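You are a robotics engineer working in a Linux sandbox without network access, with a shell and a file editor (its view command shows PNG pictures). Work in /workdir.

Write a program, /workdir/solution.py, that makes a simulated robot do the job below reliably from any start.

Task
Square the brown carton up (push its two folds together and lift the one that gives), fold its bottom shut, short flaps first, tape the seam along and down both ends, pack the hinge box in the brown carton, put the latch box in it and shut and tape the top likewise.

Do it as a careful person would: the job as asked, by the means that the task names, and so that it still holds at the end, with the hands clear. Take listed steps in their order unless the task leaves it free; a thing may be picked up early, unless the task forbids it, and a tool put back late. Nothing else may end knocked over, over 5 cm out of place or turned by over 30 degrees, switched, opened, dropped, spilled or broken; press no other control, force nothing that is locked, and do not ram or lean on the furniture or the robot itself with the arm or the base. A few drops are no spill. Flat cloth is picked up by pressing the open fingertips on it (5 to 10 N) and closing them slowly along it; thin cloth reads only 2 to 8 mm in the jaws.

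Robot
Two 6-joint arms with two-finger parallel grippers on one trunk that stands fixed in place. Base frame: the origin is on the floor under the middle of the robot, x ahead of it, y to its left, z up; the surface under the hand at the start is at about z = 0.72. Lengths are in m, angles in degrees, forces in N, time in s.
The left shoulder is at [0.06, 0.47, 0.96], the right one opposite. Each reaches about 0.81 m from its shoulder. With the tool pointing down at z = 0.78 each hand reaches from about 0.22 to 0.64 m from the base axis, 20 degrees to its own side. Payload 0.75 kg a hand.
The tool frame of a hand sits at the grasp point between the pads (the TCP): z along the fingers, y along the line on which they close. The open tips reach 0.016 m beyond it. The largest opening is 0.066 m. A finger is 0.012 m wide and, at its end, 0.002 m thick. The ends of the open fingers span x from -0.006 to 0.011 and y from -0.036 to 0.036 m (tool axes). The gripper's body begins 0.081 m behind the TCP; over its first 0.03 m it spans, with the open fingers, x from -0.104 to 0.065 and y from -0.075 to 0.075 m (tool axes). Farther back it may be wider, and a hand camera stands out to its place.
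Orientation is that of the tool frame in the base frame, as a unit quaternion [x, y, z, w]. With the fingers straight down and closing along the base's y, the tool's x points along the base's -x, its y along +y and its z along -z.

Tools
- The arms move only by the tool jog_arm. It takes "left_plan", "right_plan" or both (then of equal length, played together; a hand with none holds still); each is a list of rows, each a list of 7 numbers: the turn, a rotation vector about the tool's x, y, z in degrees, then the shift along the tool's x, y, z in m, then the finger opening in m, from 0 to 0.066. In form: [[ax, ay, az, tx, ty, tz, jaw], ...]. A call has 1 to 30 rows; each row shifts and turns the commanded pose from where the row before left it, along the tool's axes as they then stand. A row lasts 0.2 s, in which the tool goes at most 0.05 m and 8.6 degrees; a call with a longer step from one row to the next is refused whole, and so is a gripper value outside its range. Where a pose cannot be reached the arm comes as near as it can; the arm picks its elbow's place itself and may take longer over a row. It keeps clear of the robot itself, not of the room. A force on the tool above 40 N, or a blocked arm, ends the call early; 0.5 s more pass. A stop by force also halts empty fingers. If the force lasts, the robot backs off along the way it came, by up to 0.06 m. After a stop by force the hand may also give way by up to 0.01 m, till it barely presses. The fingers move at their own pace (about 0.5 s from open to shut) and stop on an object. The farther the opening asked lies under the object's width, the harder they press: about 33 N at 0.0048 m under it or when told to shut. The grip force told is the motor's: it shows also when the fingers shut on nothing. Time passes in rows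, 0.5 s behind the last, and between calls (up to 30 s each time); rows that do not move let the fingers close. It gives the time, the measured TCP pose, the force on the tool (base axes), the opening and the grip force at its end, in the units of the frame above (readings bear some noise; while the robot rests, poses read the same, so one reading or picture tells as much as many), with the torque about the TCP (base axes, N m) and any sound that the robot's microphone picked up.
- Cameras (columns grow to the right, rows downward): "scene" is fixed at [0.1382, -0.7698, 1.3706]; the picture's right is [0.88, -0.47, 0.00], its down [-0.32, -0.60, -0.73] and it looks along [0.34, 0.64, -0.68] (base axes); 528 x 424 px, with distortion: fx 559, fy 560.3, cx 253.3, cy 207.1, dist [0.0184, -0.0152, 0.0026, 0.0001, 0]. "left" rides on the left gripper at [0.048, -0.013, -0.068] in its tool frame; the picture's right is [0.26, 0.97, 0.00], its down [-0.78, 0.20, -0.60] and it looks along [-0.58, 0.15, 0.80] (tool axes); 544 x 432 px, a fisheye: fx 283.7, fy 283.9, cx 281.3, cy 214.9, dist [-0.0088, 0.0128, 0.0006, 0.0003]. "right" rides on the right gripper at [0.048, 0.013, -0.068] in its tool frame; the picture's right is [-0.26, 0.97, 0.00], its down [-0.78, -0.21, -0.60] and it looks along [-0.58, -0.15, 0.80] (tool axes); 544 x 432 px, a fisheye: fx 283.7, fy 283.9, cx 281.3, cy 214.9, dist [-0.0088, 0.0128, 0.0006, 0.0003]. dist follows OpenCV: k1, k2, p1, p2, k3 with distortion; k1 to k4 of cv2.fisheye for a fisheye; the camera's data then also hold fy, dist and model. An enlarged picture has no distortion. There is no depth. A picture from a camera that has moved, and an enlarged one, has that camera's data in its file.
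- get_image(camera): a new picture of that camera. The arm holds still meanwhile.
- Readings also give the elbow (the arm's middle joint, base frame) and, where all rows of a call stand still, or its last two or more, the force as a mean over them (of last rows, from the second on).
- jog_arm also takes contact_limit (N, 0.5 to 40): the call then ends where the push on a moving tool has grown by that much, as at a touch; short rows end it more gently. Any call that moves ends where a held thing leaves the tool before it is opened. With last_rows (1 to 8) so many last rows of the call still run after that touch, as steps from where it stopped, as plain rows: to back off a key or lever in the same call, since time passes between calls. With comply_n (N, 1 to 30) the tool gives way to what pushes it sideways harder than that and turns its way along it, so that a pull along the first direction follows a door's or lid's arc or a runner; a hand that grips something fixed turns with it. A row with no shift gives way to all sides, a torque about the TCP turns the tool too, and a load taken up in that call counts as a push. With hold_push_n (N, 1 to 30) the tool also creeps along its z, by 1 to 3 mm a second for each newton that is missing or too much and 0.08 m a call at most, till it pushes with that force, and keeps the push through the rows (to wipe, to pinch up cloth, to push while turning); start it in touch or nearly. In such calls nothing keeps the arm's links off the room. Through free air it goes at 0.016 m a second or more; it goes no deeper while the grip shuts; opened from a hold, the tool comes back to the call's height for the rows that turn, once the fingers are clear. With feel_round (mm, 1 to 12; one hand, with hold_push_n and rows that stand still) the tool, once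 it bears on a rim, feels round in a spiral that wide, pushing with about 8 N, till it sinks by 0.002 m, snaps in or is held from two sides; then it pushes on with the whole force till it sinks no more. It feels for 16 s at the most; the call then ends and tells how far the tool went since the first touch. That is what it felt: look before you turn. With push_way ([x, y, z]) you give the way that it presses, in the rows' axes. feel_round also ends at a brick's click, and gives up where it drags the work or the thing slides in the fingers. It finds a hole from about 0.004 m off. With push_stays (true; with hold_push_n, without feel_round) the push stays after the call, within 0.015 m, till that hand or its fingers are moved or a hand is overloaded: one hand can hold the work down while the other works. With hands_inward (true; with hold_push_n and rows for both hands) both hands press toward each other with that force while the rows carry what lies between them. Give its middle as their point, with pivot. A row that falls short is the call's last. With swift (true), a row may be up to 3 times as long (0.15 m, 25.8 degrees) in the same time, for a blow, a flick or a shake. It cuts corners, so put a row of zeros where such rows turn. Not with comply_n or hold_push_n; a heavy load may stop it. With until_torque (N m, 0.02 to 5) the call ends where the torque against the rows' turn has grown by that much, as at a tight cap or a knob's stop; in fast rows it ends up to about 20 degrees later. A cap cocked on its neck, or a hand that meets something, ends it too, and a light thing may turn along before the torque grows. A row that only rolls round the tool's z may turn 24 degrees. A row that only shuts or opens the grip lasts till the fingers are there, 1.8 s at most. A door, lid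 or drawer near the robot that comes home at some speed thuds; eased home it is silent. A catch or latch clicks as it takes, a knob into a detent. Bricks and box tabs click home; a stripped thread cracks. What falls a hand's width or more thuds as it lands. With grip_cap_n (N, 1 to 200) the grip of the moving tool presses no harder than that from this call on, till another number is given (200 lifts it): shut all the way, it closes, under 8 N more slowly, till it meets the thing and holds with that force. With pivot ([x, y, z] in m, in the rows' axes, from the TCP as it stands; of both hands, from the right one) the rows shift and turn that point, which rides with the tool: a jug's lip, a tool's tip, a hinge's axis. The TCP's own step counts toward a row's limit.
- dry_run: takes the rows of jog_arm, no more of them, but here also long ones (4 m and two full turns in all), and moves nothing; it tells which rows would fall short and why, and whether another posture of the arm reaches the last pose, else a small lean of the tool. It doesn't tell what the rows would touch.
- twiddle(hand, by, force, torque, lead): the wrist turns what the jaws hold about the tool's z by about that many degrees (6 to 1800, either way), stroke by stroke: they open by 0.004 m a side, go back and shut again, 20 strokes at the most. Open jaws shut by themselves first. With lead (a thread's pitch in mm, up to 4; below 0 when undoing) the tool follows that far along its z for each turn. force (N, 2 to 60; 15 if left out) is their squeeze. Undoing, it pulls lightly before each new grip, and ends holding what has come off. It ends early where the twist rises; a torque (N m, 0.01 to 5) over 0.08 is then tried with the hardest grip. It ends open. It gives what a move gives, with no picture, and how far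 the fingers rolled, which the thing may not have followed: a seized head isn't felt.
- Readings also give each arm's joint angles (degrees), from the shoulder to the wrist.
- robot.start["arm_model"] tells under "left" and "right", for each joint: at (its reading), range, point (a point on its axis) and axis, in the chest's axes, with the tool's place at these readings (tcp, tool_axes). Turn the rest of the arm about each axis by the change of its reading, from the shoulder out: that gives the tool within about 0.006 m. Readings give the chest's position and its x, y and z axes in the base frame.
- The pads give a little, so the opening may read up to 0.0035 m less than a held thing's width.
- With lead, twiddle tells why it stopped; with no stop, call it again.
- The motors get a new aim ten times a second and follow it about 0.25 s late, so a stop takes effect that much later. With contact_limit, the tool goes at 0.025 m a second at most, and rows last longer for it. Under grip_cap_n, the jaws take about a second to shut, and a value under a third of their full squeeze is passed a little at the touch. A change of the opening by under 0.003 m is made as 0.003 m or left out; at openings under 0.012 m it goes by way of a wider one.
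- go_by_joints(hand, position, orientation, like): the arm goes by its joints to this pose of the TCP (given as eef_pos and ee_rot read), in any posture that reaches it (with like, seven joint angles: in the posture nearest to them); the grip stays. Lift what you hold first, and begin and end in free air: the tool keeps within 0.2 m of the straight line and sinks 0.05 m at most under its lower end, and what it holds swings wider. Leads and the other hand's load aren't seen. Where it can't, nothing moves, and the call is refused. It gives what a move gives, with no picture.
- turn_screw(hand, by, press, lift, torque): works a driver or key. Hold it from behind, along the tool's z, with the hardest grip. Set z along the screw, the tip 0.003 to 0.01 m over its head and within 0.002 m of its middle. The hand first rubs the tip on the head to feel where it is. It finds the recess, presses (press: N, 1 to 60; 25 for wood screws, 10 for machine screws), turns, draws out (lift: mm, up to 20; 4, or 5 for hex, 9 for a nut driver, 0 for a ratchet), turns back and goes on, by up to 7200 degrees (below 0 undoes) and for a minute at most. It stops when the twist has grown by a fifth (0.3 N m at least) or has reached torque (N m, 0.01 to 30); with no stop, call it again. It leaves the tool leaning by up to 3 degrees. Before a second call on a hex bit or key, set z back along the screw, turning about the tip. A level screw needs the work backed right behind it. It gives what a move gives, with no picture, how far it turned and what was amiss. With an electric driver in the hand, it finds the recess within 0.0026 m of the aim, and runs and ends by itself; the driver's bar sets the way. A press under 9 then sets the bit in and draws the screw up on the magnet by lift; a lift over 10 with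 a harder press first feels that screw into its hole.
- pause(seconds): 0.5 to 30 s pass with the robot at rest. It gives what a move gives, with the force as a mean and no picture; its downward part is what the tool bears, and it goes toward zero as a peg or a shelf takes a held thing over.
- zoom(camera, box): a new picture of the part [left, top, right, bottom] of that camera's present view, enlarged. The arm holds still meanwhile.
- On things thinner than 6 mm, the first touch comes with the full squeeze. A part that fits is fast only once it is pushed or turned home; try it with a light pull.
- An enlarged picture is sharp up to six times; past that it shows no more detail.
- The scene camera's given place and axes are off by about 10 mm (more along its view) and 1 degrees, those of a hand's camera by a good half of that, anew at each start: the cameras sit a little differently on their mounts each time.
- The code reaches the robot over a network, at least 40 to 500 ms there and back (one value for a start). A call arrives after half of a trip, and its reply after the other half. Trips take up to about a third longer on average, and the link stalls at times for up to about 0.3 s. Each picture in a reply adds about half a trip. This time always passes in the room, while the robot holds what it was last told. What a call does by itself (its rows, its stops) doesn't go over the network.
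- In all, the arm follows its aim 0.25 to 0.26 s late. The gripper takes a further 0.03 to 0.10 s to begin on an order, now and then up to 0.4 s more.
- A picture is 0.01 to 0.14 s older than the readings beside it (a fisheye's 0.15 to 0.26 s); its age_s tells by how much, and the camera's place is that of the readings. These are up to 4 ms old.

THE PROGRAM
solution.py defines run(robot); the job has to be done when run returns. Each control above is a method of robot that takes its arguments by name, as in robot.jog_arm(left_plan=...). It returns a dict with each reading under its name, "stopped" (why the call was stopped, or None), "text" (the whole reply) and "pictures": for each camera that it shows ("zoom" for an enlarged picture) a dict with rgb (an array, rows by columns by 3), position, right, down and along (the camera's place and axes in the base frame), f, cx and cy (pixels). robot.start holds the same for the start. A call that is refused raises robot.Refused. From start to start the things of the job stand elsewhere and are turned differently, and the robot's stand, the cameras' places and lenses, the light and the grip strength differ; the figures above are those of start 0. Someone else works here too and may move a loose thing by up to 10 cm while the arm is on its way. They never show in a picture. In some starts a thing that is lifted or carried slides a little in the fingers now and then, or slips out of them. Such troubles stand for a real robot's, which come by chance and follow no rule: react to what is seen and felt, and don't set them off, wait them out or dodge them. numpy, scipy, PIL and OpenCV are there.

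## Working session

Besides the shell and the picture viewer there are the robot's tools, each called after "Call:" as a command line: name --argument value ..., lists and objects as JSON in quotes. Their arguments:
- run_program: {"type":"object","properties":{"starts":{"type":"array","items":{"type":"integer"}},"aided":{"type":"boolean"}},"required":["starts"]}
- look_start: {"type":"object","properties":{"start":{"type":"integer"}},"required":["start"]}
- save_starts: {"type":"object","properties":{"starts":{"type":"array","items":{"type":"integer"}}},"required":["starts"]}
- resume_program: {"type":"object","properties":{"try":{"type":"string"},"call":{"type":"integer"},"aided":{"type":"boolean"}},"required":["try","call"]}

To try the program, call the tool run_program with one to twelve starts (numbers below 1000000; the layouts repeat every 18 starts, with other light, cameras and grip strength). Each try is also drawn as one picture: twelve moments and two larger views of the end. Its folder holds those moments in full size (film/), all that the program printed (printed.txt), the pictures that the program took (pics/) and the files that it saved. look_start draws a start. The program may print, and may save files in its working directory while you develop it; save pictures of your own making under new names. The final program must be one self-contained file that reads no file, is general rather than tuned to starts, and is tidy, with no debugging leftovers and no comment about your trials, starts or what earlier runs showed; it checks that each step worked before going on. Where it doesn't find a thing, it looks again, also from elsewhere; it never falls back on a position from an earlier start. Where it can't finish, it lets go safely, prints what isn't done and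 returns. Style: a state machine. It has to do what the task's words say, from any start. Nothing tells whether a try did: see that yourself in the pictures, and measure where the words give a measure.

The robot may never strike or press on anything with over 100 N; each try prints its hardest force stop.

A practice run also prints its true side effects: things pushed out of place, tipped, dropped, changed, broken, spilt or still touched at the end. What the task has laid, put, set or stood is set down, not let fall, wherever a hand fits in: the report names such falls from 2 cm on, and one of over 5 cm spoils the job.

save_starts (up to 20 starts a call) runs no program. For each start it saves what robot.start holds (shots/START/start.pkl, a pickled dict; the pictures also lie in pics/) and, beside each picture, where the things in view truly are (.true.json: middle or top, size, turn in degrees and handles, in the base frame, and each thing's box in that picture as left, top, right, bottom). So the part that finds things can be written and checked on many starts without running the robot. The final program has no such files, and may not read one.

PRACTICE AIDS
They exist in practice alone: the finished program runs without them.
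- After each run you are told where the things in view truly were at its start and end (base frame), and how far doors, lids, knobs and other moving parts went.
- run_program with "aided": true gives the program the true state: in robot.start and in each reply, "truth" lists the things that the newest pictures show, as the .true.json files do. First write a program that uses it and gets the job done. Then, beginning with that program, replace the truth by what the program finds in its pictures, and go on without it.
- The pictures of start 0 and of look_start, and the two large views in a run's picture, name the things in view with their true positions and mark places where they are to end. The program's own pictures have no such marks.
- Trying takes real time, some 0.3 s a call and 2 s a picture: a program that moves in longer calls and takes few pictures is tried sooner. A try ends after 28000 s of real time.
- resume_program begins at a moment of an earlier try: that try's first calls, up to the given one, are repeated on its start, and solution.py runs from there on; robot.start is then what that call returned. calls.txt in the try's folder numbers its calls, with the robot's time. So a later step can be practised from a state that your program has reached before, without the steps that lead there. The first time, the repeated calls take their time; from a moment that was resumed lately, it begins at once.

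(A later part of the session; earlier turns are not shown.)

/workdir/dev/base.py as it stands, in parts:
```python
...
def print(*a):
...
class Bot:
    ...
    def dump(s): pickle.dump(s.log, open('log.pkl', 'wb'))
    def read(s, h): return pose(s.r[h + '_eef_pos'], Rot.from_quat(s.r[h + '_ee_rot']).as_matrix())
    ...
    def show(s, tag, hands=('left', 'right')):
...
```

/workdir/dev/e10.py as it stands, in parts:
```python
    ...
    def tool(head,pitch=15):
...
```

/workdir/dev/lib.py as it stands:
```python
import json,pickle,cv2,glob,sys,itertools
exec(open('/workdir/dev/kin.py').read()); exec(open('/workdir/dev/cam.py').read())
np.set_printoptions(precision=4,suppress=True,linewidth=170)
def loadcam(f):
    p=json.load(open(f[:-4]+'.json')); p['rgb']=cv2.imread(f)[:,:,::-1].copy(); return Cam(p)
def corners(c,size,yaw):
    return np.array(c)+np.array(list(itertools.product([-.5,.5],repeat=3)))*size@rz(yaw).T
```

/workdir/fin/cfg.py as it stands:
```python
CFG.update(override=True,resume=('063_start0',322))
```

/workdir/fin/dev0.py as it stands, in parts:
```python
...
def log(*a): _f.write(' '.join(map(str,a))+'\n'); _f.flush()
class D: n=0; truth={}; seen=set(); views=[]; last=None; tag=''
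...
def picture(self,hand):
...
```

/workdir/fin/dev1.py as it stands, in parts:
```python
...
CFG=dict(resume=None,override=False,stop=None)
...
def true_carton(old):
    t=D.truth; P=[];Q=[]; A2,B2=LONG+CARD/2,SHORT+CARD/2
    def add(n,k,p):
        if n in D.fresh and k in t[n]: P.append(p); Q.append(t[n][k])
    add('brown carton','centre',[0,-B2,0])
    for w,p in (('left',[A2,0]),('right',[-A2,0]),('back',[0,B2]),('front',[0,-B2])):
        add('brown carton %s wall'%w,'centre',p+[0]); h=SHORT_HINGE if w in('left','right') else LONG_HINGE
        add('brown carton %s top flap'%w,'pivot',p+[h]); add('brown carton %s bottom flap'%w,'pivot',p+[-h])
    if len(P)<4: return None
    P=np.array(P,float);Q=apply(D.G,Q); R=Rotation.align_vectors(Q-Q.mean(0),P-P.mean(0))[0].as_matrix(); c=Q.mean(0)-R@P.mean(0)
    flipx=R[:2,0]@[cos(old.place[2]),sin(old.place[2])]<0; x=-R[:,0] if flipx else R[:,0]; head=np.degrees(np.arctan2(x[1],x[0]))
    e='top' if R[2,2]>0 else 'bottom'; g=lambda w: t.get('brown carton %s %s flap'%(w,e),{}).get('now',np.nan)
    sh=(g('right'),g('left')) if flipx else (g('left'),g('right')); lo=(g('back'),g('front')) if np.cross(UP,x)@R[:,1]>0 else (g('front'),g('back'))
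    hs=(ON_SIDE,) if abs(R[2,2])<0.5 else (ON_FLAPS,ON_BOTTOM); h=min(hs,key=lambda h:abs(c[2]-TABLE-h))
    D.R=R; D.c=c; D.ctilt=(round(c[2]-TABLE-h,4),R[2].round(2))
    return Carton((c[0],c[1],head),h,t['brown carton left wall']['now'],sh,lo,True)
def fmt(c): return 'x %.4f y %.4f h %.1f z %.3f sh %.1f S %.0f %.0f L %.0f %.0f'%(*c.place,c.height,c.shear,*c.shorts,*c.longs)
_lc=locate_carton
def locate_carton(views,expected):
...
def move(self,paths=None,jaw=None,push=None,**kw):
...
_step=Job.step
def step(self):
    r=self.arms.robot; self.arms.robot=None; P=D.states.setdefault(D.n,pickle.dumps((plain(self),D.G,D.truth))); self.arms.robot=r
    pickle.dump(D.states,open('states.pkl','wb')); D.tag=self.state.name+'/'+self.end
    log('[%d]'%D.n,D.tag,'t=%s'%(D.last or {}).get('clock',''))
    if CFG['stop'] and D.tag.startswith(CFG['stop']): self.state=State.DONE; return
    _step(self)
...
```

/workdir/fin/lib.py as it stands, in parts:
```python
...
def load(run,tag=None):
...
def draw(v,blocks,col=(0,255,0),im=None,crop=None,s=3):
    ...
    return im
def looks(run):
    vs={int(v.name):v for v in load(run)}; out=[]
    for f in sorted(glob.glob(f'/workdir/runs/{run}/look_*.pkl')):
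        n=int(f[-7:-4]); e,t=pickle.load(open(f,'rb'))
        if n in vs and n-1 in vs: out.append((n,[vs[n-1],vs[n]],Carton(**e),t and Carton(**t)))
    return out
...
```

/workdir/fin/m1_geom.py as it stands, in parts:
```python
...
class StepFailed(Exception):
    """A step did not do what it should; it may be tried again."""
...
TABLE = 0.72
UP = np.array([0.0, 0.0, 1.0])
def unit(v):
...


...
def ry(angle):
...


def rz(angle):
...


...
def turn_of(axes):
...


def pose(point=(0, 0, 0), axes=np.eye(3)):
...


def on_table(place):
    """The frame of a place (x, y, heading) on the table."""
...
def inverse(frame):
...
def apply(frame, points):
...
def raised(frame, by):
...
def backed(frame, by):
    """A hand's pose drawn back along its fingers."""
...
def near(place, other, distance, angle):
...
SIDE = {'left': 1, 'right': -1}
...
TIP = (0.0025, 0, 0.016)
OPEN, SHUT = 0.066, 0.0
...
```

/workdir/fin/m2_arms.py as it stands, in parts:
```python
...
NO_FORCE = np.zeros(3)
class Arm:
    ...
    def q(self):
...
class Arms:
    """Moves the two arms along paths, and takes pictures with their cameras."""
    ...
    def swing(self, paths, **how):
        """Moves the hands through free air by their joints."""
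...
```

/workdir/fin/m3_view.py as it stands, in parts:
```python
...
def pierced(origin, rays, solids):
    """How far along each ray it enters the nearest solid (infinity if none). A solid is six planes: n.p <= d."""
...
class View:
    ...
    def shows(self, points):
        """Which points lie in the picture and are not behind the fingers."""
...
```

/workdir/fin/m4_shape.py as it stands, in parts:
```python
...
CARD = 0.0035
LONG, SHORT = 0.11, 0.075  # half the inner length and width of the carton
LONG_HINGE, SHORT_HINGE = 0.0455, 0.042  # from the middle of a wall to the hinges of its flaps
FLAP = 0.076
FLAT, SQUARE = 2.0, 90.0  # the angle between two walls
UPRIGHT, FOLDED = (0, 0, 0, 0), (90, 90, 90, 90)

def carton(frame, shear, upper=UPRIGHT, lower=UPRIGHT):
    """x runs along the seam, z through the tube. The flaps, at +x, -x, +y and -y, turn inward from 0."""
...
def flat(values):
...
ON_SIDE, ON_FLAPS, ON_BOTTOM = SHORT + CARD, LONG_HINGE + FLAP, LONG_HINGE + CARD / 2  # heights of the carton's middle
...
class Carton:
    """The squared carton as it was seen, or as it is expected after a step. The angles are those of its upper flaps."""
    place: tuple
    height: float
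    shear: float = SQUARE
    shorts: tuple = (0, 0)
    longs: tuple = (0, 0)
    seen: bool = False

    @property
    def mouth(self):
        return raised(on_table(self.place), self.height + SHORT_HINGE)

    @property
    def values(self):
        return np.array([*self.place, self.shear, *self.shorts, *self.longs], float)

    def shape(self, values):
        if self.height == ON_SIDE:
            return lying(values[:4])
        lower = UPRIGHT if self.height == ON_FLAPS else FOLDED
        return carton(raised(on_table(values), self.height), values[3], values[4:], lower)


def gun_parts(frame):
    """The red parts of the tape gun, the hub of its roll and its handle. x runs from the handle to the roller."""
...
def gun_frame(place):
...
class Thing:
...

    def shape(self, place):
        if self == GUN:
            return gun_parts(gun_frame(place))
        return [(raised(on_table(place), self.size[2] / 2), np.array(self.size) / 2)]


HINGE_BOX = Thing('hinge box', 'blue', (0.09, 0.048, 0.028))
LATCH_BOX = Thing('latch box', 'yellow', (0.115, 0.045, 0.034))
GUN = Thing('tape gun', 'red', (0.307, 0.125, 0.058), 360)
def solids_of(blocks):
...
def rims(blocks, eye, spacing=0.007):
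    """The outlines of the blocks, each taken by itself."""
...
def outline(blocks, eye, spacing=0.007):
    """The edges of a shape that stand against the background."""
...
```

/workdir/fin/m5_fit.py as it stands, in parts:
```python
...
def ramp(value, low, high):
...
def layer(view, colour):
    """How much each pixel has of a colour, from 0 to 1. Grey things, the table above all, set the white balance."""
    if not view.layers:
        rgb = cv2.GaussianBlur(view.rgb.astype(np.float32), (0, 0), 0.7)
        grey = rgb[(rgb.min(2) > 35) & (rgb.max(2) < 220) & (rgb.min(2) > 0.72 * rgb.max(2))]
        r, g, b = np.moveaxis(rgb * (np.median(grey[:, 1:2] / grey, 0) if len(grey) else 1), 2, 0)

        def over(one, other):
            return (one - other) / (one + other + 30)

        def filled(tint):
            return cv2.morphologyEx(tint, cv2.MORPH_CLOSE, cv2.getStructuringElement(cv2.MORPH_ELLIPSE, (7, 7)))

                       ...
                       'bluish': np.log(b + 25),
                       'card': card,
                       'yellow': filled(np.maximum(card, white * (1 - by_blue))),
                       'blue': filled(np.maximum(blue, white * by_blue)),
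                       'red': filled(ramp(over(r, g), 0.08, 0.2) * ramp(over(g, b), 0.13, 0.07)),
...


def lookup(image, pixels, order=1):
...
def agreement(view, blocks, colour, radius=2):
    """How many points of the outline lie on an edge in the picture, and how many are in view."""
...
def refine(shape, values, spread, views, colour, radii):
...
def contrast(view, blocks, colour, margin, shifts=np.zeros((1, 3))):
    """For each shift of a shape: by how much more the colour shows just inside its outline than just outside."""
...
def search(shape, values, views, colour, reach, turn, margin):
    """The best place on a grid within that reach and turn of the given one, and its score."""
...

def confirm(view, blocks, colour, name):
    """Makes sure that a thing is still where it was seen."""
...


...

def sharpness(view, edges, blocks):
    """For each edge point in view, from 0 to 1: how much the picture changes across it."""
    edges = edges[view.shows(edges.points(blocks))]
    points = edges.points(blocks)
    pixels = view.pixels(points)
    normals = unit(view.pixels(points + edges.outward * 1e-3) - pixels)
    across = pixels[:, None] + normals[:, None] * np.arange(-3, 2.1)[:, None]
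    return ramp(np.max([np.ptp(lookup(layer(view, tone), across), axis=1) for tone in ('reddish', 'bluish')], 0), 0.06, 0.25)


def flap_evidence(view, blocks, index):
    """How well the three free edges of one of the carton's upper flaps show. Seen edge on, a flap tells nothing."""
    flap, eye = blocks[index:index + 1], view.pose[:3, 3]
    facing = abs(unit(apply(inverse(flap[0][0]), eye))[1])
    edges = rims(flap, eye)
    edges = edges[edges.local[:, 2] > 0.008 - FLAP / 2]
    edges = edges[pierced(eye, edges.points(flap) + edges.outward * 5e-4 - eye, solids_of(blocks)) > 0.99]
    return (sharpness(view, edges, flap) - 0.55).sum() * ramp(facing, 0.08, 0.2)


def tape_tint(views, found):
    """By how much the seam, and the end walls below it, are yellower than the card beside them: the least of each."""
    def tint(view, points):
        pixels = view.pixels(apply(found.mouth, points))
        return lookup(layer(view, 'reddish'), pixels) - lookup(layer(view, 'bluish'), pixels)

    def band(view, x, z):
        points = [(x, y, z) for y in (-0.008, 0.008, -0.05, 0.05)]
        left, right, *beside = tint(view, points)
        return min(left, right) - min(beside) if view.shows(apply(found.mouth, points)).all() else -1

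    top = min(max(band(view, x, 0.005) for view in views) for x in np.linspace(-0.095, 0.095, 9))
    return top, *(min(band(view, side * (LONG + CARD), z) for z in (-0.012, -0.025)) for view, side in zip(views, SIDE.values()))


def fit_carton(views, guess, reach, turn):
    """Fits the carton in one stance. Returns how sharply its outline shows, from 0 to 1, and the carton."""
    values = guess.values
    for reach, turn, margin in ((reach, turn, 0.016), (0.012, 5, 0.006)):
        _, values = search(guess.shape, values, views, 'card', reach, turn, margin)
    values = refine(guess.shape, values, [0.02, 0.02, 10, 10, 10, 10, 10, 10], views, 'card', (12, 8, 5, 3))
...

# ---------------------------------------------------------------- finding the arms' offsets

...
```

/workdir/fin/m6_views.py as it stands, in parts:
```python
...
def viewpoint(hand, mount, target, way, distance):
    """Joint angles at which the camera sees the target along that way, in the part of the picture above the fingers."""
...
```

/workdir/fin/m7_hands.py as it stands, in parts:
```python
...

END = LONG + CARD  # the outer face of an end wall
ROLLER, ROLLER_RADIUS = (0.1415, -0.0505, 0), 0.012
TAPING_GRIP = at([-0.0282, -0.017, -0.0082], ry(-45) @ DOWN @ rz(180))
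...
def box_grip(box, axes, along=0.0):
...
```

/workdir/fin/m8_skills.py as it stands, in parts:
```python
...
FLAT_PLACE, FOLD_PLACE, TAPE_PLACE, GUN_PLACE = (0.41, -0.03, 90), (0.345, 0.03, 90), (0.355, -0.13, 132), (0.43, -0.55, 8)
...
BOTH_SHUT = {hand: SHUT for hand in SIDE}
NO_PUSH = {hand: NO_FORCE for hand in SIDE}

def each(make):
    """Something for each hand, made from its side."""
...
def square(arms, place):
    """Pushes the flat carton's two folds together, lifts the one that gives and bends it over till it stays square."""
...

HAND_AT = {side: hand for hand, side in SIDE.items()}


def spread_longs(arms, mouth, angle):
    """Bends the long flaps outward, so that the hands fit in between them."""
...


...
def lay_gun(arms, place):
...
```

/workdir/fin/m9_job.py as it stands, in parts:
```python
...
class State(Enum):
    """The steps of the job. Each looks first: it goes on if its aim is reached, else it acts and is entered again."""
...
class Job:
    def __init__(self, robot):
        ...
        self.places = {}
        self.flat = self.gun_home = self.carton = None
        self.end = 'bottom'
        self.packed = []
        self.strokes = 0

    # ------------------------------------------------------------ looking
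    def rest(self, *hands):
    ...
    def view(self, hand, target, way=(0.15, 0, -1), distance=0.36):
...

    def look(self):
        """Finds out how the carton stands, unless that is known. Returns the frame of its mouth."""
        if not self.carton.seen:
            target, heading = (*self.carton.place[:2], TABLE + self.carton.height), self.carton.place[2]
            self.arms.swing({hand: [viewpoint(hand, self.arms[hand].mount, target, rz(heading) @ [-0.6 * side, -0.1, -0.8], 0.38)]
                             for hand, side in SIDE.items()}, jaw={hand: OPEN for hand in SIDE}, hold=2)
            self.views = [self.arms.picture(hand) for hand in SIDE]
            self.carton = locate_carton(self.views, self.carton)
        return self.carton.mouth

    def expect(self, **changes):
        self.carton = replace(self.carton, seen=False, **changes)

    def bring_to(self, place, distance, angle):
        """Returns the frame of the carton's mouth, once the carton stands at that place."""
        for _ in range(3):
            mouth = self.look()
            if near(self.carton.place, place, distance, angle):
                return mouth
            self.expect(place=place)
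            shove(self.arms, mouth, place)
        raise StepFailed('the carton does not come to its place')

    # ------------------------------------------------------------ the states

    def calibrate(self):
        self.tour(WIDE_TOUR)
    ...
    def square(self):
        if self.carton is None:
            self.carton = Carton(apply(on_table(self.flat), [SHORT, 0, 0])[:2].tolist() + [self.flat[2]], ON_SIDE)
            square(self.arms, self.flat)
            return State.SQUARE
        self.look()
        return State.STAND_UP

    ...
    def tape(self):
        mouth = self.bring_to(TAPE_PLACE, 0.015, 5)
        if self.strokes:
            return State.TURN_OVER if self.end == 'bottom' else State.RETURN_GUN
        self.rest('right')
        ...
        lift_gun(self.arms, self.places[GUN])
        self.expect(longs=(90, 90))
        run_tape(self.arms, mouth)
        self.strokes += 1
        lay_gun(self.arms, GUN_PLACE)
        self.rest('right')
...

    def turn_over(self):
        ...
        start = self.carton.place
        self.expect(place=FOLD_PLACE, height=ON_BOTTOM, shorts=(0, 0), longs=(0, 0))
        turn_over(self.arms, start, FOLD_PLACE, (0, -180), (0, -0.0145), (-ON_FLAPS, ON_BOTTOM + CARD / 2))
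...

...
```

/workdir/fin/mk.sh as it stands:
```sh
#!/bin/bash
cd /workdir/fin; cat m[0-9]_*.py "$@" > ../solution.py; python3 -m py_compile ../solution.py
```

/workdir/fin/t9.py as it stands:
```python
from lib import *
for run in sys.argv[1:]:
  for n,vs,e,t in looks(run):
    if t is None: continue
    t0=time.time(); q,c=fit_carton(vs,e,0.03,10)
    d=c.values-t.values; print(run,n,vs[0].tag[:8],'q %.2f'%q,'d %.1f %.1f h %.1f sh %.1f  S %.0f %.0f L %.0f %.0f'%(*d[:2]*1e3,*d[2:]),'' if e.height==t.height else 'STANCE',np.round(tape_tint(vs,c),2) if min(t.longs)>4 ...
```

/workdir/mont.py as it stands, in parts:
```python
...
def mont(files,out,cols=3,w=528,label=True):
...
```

```bash
cd /workdir/fin; export OMP_NUM_THREADS=1 OPENBLAS_NUM_THREADS=1; python3 - <<'E'
s=open('m5_fit.py').read()
a=s.index('def sharpness('); b=s.index('# ---------------------------------------------------------------- finding the arms')
s=s[:a]+'''def sharpness(view, edges, blocks):
    """For each edge point in view, from 0 to 1: how much the picture changes across it, with card on its inner side."""
    edges = edges[view.shows(edges.points(blocks))]
    points = edges.points(blocks)
    pixels = view.pixels(points)
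    normals = unit(view.pixels(points + edges.outward * 1e-3) - pixels)
    across = pixels[:, None] + normals[:, None] * np.arange(-3, 2.1)[:, None]
    change = np.max([np.ptp(lookup(layer(view, tone), across), axis=1) for tone in ('reddish', 'bluish')], 0)
    return ramp(change, 0.06, 0.25) * ramp(lookup(layer(view, 'lit card'), pixels - 5 * normals), 0, 0.5)


def flap_evidence(view, blocks, index):
    """How well the three free edges of one of the carton's upper flaps show. Seen edge on, a flap tells nothing."""
    flap, eye = blocks[index:index + 1], view.pose[:3, 3]
    facing = abs(unit(apply(inverse(flap[0][0]), eye))[1])
    edges = rims(flap, eye)
    edges = edges[edges.local[:, 2] > 0.008 - FLAP / 2]
    edges = edges[pierced(eye, edges.points(flap) + edges.outward * 5e-4 - eye, solids_of(blocks)) > 0.99]
    return (sharpness(view, edges, flap) - 0.55).sum() * ramp(facing, 0.08, 0.2)


def fit_carton(views, guess, reach, turn):
    """Fits the carton in one stance. Returns how sharply its outline shows, from 0 to 1, and the carton."""
    values, spread = guess.values, [0.02, 0.02, 10, 10]
    for reach, turn, margin in ((reach, turn, 0.016), (0.012, 5, 0.006)):
        _, values = search(guess.shape, values, views, 'card', reach, turn, margin)
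    values = refine(guess.shape, values, spread + [10] * 4, views, 'card', (12, 8, 5, 3))
    if guess.height != ON_SIDE and not guess.shut:
        for flap in (2, 3, 0, 1):
            def evidence(angle):
                blocks = guess.shape([*values[:4 + flap], angle, *values[5 + flap:]])
                return sum(flap_evidence(view, blocks, 3 * flap + 1) for view in views) - 0.05 * abs(angle - guess.values[4 + flap])

            values[4 + flap] = max(range(-60, 91, 3), key=evidence)
        values = refine(guess.shape, values, spread + [1] * 4, views, 'card', (6, 3))
    blocks = guess.shape(values)
    quality = np.concatenate([sharpness(view, outline(blocks, view.pose[:3, 3]), blocks) for view in views]).mean()
    return quality, replace(guess, place=tuple(values[:3]), shear=values[3], shorts=tuple(values[4:6]), longs=tuple(values[6:]))


def locate_carton(views, guesses):
    """The carton as it stands, if it fits one of the guesses, at its place or up to a hand's width away."""
    for reach, turn in ((0.03, 10), (0.13, 60)):
        best = (0.8, None)
        for guess in guesses:
            best = max(best, fit_carton(views, guess, reach, turn), key=lambda one: one[0])
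            if best[0] > 0.92:
                break
        if best[0] > 0.86 or reach > 0.1:
            return best[1]


def tape_tints(views, mouth):
    """By how much the seam, and the left and right ends below it, are yellower than the card beside them."""
    def band(view, x, z):
        points = apply(mouth, [(x, y, z) for y in (-0.007, 0.007, -0.045, 0.045)])
        pixels, shown = view.pixels(points), view.shows(points)
        tints = lookup(layer(view, 'reddish'), pixels) - lookup(layer(view, 'bluish'), pixels)
        return tints[:2].min() - tints[2:][shown[2:]].min() if shown[:2].all() and shown[2:].any() else -1

    seam = min(max(band(view, x, 0.005) for view in views) for x in np.linspace(-0.095, 0.095, 9))
    return seam, *(min(band(view, side * END, z) for z in (-0.012, -0.028)) for view, side in zip(views, SIDE.values()))


'''+s[b:]
s=s.replace("""                       'card': card,
""","""                       'card': card,
                       'lit card': np.maximum(card, white),
""")
open('m5_fit.py','w').write(s)
s=open('m4_shape.py').read()
s=s.replace("    seen: bool = False\n","    shut: bool = False\n")
s=s.replace("values[3], values[4:], lower)","values[3], FOLDED if self.shut else values[4:], lower)")
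s=s.replace("FLAP = 0.076\n","FLAP = 0.076\nEND = LONG + CARD  # the outer face of an end wall\n")
open('m4_shape.py','w').write(s)
s=open('m7_hands.py').read()
s=s.replace("END = LONG + CARD  # the outer face of an end wall\n","")
open('m7_hands.py','w').write(s)
s=open('lib.py').read()
s=s.replace("Carton(**e),t and Carton(**t)))","mk(e),t and mk(t)))").replace("def looks(run):","def mk(d):\n    d=dict(d); d.pop('seen',0); d.setdefault('shut',min(d['longs'])>88); return Carton(**d)\ndef looks(run):")
open('lib.py','w').write(s)
E
sed -i 's/tape_tint(vs,c)/tape_tints(vs,c.mouth)/' t9.py; python3 t9.py 062_start0 063_start0 066_start0
```

```text
062_start0 130 SQUARE/b q 0.95 d 0.9 -0.5 h 0.1 sh -0.3  S 0 0 L 0 -0  
062_start0 142 STAND_UP q 0.96 d 0.4 -1.1 h 1.8 sh 11.9  S -3 -1 L 1 1  
062_start0 151 SPREAD/b q 0.96 d 0.8 -0.6 h 0.0 sh -0.2  S -3 -1 L 1 -0  
062_start0 161 FOLD_SHO q 0.96 d 0.8 -1.2 h -0.0 sh 0.4  S 1 1 L 1 -0  
063_start0 172 FOLD_LON q 0.98 d 0.5 -0.8 h -0.3 sh -0.6  S -0 -0 L 1 -1  [ 0.09 -0.02  0.01]
063_start0 184 TAPE/bot q 0.95 d 1.1 0.2 h -0.2 sh 0.6  S -0 -0 L -0 -2  [ 0.24 -0.    0.01]
063_start0 231 TAPE/bot q 0.96 d 1.3 -0.2 h -0.0 sh 0.3  S -3 -3 L -0 -0  [0.4  0.59 0.56]
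063_start0 243 TURN_OVE q 0.92 d 0.6 -1.0 h -0.5 sh 0.4  S 0 0 L 0 0  [0.34 0.54 0.72]
063_start0 256 TURN_OVE q 0.78 d 30.9 -0.1 h -0.9 sh -3.1  S -2 -7 L -8 0 STANCE 
063_start0 268 TURN_OVE q 0.46 d 1.8 -0.6 h -0.4 sh 0.2  S 0 0 L 0 0  
063_start0 281 TURN_OVE q 0.98 d 0.7 -0.2 h -0.2 sh 0.3  S -0 -1 L 3 2  
063_start0 293 SPREAD/t q 0.98 d 0.4 -0.4 h -0.1 sh 0.5  S -1 0 L 1 1  
063_start0 302 SPREAD/t q 1.00 d 0.8 -0.1 h -0.4 sh -0.1  S -2 1 L -3 -3  
063_start0 325 PACK/top q 1.00 d 0.7 -0.2 h -0.4 sh -0.0  S -1 1 L -0 -3  
066_start0 325 PACK/top q 0.99 d 0.3 -0.3 h -0.4 sh -0.2  S -2 1 L -1 -3  
066_start0 348 FOLD_SHO q 0.99 d 0.9 0.0 h -0.4 sh -0.3  S 2 1 L -3 -3  
066_start0 358 FOLD_SHO q 0.99 d 1.1 -0.1 h -0.4 sh -0.3  S 1 -2 L -3 -3  
066_start0 369 FOLD_LON q 0.99 d 0.5 -0.0 h -0.1 sh 0.2  S -0 -0 L 0 -2  [0.11 0.   0.01]
066_start0 381 TAPE/top q 0.99 d 1.3 -0.3 h 0.0 sh -0.1  S -0 -0 L 0 1  [0.15 0.   0.01]
066_start0 427 TAPE/top q 0.95 d 1.6 -0.9 h 0.1 sh -0.2  S -3 -3 L -0 -0  [0.4  0.59 0.6 ]
```

```bash
cd /workdir/fin; export OMP_NUM_THREADS=1 OPENBLAS_NUM_THREADS=1; python3 - <<'E'
s=open('m4_shape.py').read()
s=s.replace('''    def shape(self, place):
        if self == GUN:
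            return gun_parts(gun_frame(place))
        return [(raised(on_table(place), self.size[2] / 2), np.array(self.size) / 2)]
''','''    def parts(self, frame):
        return gun_parts(frame) if self == GUN else [(frame @ pose(UP * self.size[2] / 2), np.array(self.size) / 2)]

    def shape(self, place):
        return self.parts(gun_frame(place) if self == GUN else on_table(place))
''')
open('m4_shape.py','w').write(s)
s=open('m5_fit.py').read()
s=s.replace('''def confirm(''','''def locate_held(thing, view, grip):
    """The hand's pose in the frame of the thing that it holds, which may have slid or turned between the pads."""
    def shape(values):
        return thing.parts(view.tool @ pose([values[0], 0, values[1]], ry(values[2])) @ inverse(grip))

    slides = np.array([(x, 0, z) for x in np.linspace(-0.018, 0.018, 13) for z in np.linspace(-0.009, 0.018, 10)])
    turns = np.arange(-21, 22, 3)
    scores = np.array([contrast(view, shape([0, 0, turn]), thing.colour, 0.003, slides @ view.tool[:3, :3].T) for turn in turns])
    scores -= 0.002 * np.abs(turns)[:, None] + 3 * np.linalg.norm(slides, axis=1)
    turn, slide = np.unravel_index(scores.argmax(), scores.shape)
    values = refine(shape, [*slides[slide, ::2], turns[turn]], [0.01, 0.01, 5], [view], thing.colour, (16, 10, 6))
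    on_edge, in_view = agreement(view, shape(values), thing.colour, 7)
    if on_edge <= 0.5 * in_view:
        raise StepFailed(f'the {thing.name} does not sit in the jaws as it should')
    return grip @ inverse(pose([values[0], 0, values[1]], ry(values[2])))


def confirm(''')
open('m5_fit.py','w').write(s)
E
cat > t11.py <<'E'
from lib import *
ims=[]
for run in sys.argv[1:]:
  for v in load(run):
    if v.gap>0.055: continue
    if v.hand=='right': th,g=GUN,TAPING_GRIP
    else: th=HINGE_BOX if v.gap>0.0455 else LATCH_BOX; g=box_grip(th,ry(-14),0.014)
    try: h=locate_held(th,v,g)
    except StepFailed as e: print(v.name,e); h=g
    d=inverse(h)@g; F=v.tool@inverse(h); n={'tape gun':'red tape gun'}.get(th.name,th.name); t=v.truth.get(n)
    c=F[:3,3] if th==GUN else apply(F,UP*th.size[2]/2)
    print(run,v.name,th.name,'gap %.4f'%v.gap,(d[:3,3]*1e3).round(1),turn_of(d[:3,:3]).round(1),agreement(v,th.parts(F),th.colour,7),t and ((c-t['centre'])*1e3).round(1),t and t['tilt'])
    im=draw(v,th.parts(v.tool@inverse(g)),(255,0,0),s=2); ims.append(draw(v,th.parts(F),im=im,s=2))
mont(ims,'/tmp/a.png',3,530)
E
python3 t11.py 063_start0 066_start0; grep flat ../runs/06[0-2]_start0/log.txt | tail -1
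```

```text
063_start0 196 tape gun gap 0.0217 [-3.3  0.   1.8] [0.  0.2 0. ] [25 25] [ 6.7  3.1 -3.7] 0
063_start0 199 tape gun gap 0.0217 [-3.   0.   1.5] [ 0.  -0.7 -0. ] [25 25] [ 3.8  6.2 -2.4] 90
063_start0 316 hinge box gap 0.0476 [ 0.6  0.  -0.3] [ 0.  -0.2  0. ] [14 17] [ 0.   2.2 -0.5] 1
066_start0 339 latch box gap 0.0445 [  4.1   0.  -16.4] [ 0.  15.5  0. ] [ 8 15] [-10.1   1.9  19.8] 1
066_start0 393 tape gun gap 0.0217 [-3.6  0.   3.1] [ 0.  -0.4 -0. ] [25 25] [ 6.8  3.1 -2.9] 1
066_start0 396 tape gun gap 0.0217 [-3.3  0.   2.5] [-0.  -1.5  0. ] [25 25] [ 4.   6.5 -2. ] 91
../runs/062_start0/log.txt:110   flat [ 0.4148 -0.0317 88.4701] [0.4 3.2 0.5]
```

View /tmp/a.png

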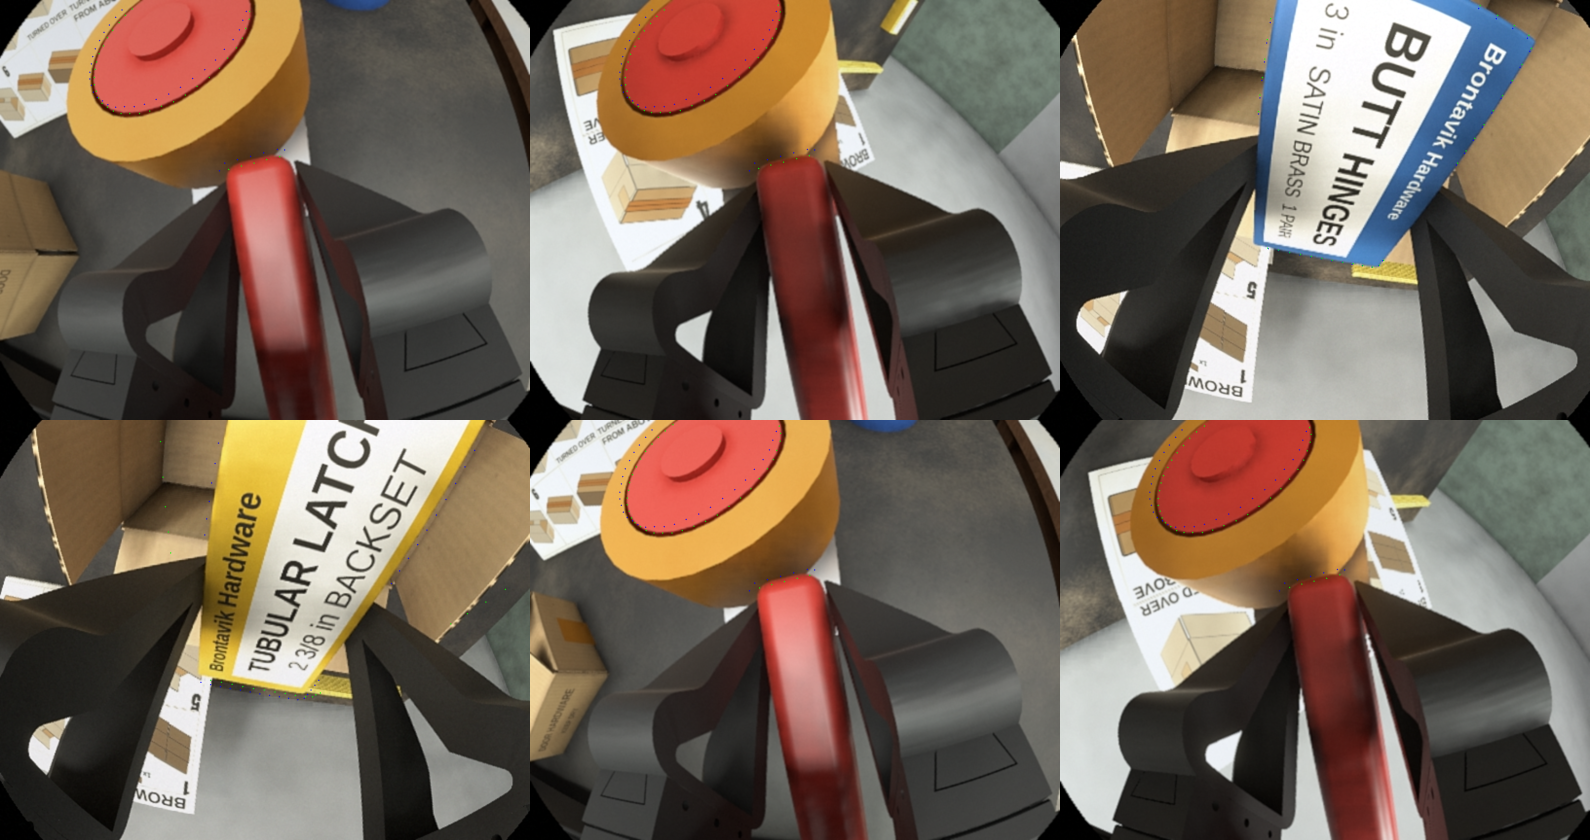

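```bash
cd /workdir/fin; export OMP_NUM_THREADS=1 OPENBLAS_NUM_THREADS=1; python3 - <<'E'
s=open('m9_job.py').read()
a=s.index('    def look(self):'); b=s.index('    def bring_to(')
s=s[:a]+'''    def look(self):
        """Finds out how the carton stands, unless that is known. Returns the frame of its mouth."""
        aims = list(self.guesses)
        for _ in range(4):
            if not aims:
                break
            aim = aims.pop(0)
            target, heading = (*aim.place[:2], TABLE + aim.height), aim.place[2]
            self.arms.swing(each(lambda side: [viewpoint(HAND_AT[side], self.arms[HAND_AT[side]].mount, target,
                                                         rz(heading) @ [-0.6 * side, -0.1, -0.8], 0.38)]), jaw=BOTH_OPEN, hold=2)
            self.views = [self.arms.picture(hand) for hand in SIDE]
            found = locate_carton(self.views, self.guesses)
            if found and near(found.place, aim.place, 0.05, 25):
                self.carton, self.guesses, aims = found, [], []
            elif found:
                self.guesses.insert(0, found)
                aims.insert(0, found)
        if self.guesses:
            raise StepFailed('the carton is not to be seen as it should stand')
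        return self.carton.mouth

    def expect(self, **changes):
        """Notes what the next action should make of the carton."""
        self.guesses = [replace(self.carton, **changes), self.carton]

'''+s[b:]
s=s.replace("        self.flat = self.gun_home = self.carton = None\n","        self.flat = self.gun_home = self.carton = None\n        self.guesses, self.views = [], []\n")
s=s.replace('''            self.carton = Carton(apply(on_table(self.flat), [SHORT, 0, 0])[:2].tolist() + [self.flat[2]], ON_SIDE)
            square(self.arms, self.flat)
''','''            square(self.arms, self.flat)
            self.carton = Carton((*apply(on_table(self.flat), [SHORT, 0, 0])[:2], self.flat[2]), ON_SIDE)
            self.expect()
''')
s=s.replace("        if self.strokes:\n","        if self.carton.shut and min(tape_tints(self.views, mouth)) > 0.15:\n")
s=s.replace("self.expect(longs=(90, 90))","self.expect(shut=True)").replace("        self.strokes += 1\n","").replace("            self.strokes = 0\n","").replace("        self.strokes = 0\n","")
s=s.replace("shorts=(0, 0), longs=(0, 0))","shorts=(0, 0), longs=(0, 0), shut=False)")
a=s.index('    def step(self):')
s=s[:a]+'''    # ------------------------------------------------------------ running

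    def recover(self):
        """Ends any push, sets down what is held, and draws the hands clear."""
        arms = self.arms
        for hand in SIDE:
            arms[hand].contact = TIP
        arms.move(push=NO_PUSH)
        for hand in SIDE:
            held = arms[hand].jaw == SHUT and arms[hand].gap > 0.012
            clear = backed(arms[hand].aim, 0.02)
            if arms[hand].pose[2, 3] < 0.98:
                arms.move({hand: [clear, raised(clear, 0.98 - clear[2, 3])]}, step=0.015)
            if held and hand == 'right':
                lay_gun(arms, GUN_PLACE)
            elif held:
                raise RuntimeError('box held')
            arms[hand].weight = (NO_FORCE, TIP)
        self.rest()
        if self.carton and not self.guesses:
            self.expect()

    def step(self):
        self.visits[self.state, self.end] += 1
        if self.visits[self.state, self.end] > 6:
            raise RuntimeError('too many visits')
        try:
            self.state = getattr(self, self.state.name.lower())()
        except StepFailed as failure:
            print(f'While {self.state.value}: {failure}.')
            self.recover()


def run(robot):
    job = Job(robot)
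    while job.state != State.DONE:
        job.step()
'''
open('m9_job.py','w').write(s)
s=open('m8_skills.py').read()
s=s.replace("NO_PUSH =","BOTH_OPEN = {hand: OPEN for hand in SIDE}\nHAND_AT = {side: hand for hand, side in SIDE.items()}\nNO_PUSH =",1)
s=s.replace("""HAND_AT = {side: hand for hand, side in SIDE.items()}


def spread_longs""","def spread_longs")
open('m8_skills.py','w').write(s)
s=open('dev1.py').read()
s=s.replace("sh,lo,True)","sh,lo,min(lo)>88)")
a=s.index("_lc=locate_carton"); b=s.index("_pic2=")
s=s[:a]+'''_lc=locate_carton; _fc=fit_carton
def fit_carton(*a):
    r=_fc(*a); D.q.append(round(r[0],2)); return r
def locate_carton(views,guesses):
    D.fresh=D.seen|D.before; expected=guesses[0]; tr=true_carton(expected) if D.truth else None; D.q=[]
    pickle.dump((vars(expected),tr and vars(tr)),open('look_%03d.pkl'%D.n,'wb'))
    if CFG['override'] and tr: log(D.n,'  true',fmt(tr),*D.ctilt); return tr
    c=_lc(views,guesses); o=''
    if c and tr:
        d=c.values-tr.values; d[3]=abs(c.shear-90)-abs(tr.shear-90)
        if c.shut: d[4:]=0
        o='err %.1f %.1f h %.1f sh %.0f F %.0f %.0f %.0f %.0f'%(*d[:2]*1e3,*d[2:])
        if abs(d[:2]).max()>0.003 or abs(d[2])>2 or abs(d[3:]).max()>8 or c.height!=tr.height or c.shut!=tr.shut or abs(D.ctilt[0])>0.002: o+=' !! %s'%(D.ctilt,)
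    log(D.n,'  carton',fmt(c) if c else '!! None '+(fmt(tr)+str(D.ctilt) if tr else ''),'q',*D.q,o); return c
_tt=tape_tints
def tape_tints(*a):
    r=_tt(*a); log('    tints',np.round(r,2)); return r
def print(*a): log('  !!',D.n,*a); __builtins__['print'](*a) if isinstance(__builtins__,dict) else __builtins__.print(*a)
_call3=Arms.call; D.pos={}; D.rel={}
def call3(self,control,**kw):
    r=_call3(self,control,**kw)
    for n in ('hinge box','latch box','red tape gun','brown carton'):
        if n in D.seen:
            t=D.truth[n]; c=np.array(t['centre']); h='right' if 'gun' in n else 'left'; a=self[h]
            rel=apply(inverse(a.pose)@D.G,c)
            if n!='brown carton' and a.jaw==0 and a.gap>0.012 and np.linalg.norm(rel)<0.1: log(D.n,'  held',n,(rel*1e3).round(1),'tilt',t['tilt'],'gap %.4f'%a.gap)
            elif n!='brown carton' and n in D.pos and np.linalg.norm(c-D.pos[n])>0.008: log(D.n,'  now',n,D.pos[n],'->',c,'yaw',t['yaw'],'tilt',t['tilt'])
            D.pos[n]=c
    return r
Arms.call=call3
'''+s[b:]
open('dev1.py','w').write(s)
E
echo "CFG.update()" > cfg.py; ./mk.sh dev0.py dev1.py; grep -n "seen" m*.py | head
```

```text
m4_shape.py:44:    """The squared carton as it was seen, or as it is expected after a step. The angles are those of its upper flaps."""
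m4_shape.py:124:        seen_from = apply(inverse(frame), eye)
m4_shape.py:128:                if count and (a * seen_from[i] > half[i]) != (b * seen_from[j] > half[j]):
m4_shape.py:133:                    normal[i], normal[j] = points[0, j] - seen_from[j], seen_from[i] - points[0, i]
m5_fit.py:165:    """Makes sure that a thing is still where it was seen."""
m9_job.py:74:        raise StepFailed(f'the {missing[0].name} is not to be seen')
m9_job.py:98:            raise StepFailed('the carton is not to be seen as it should stand')
```

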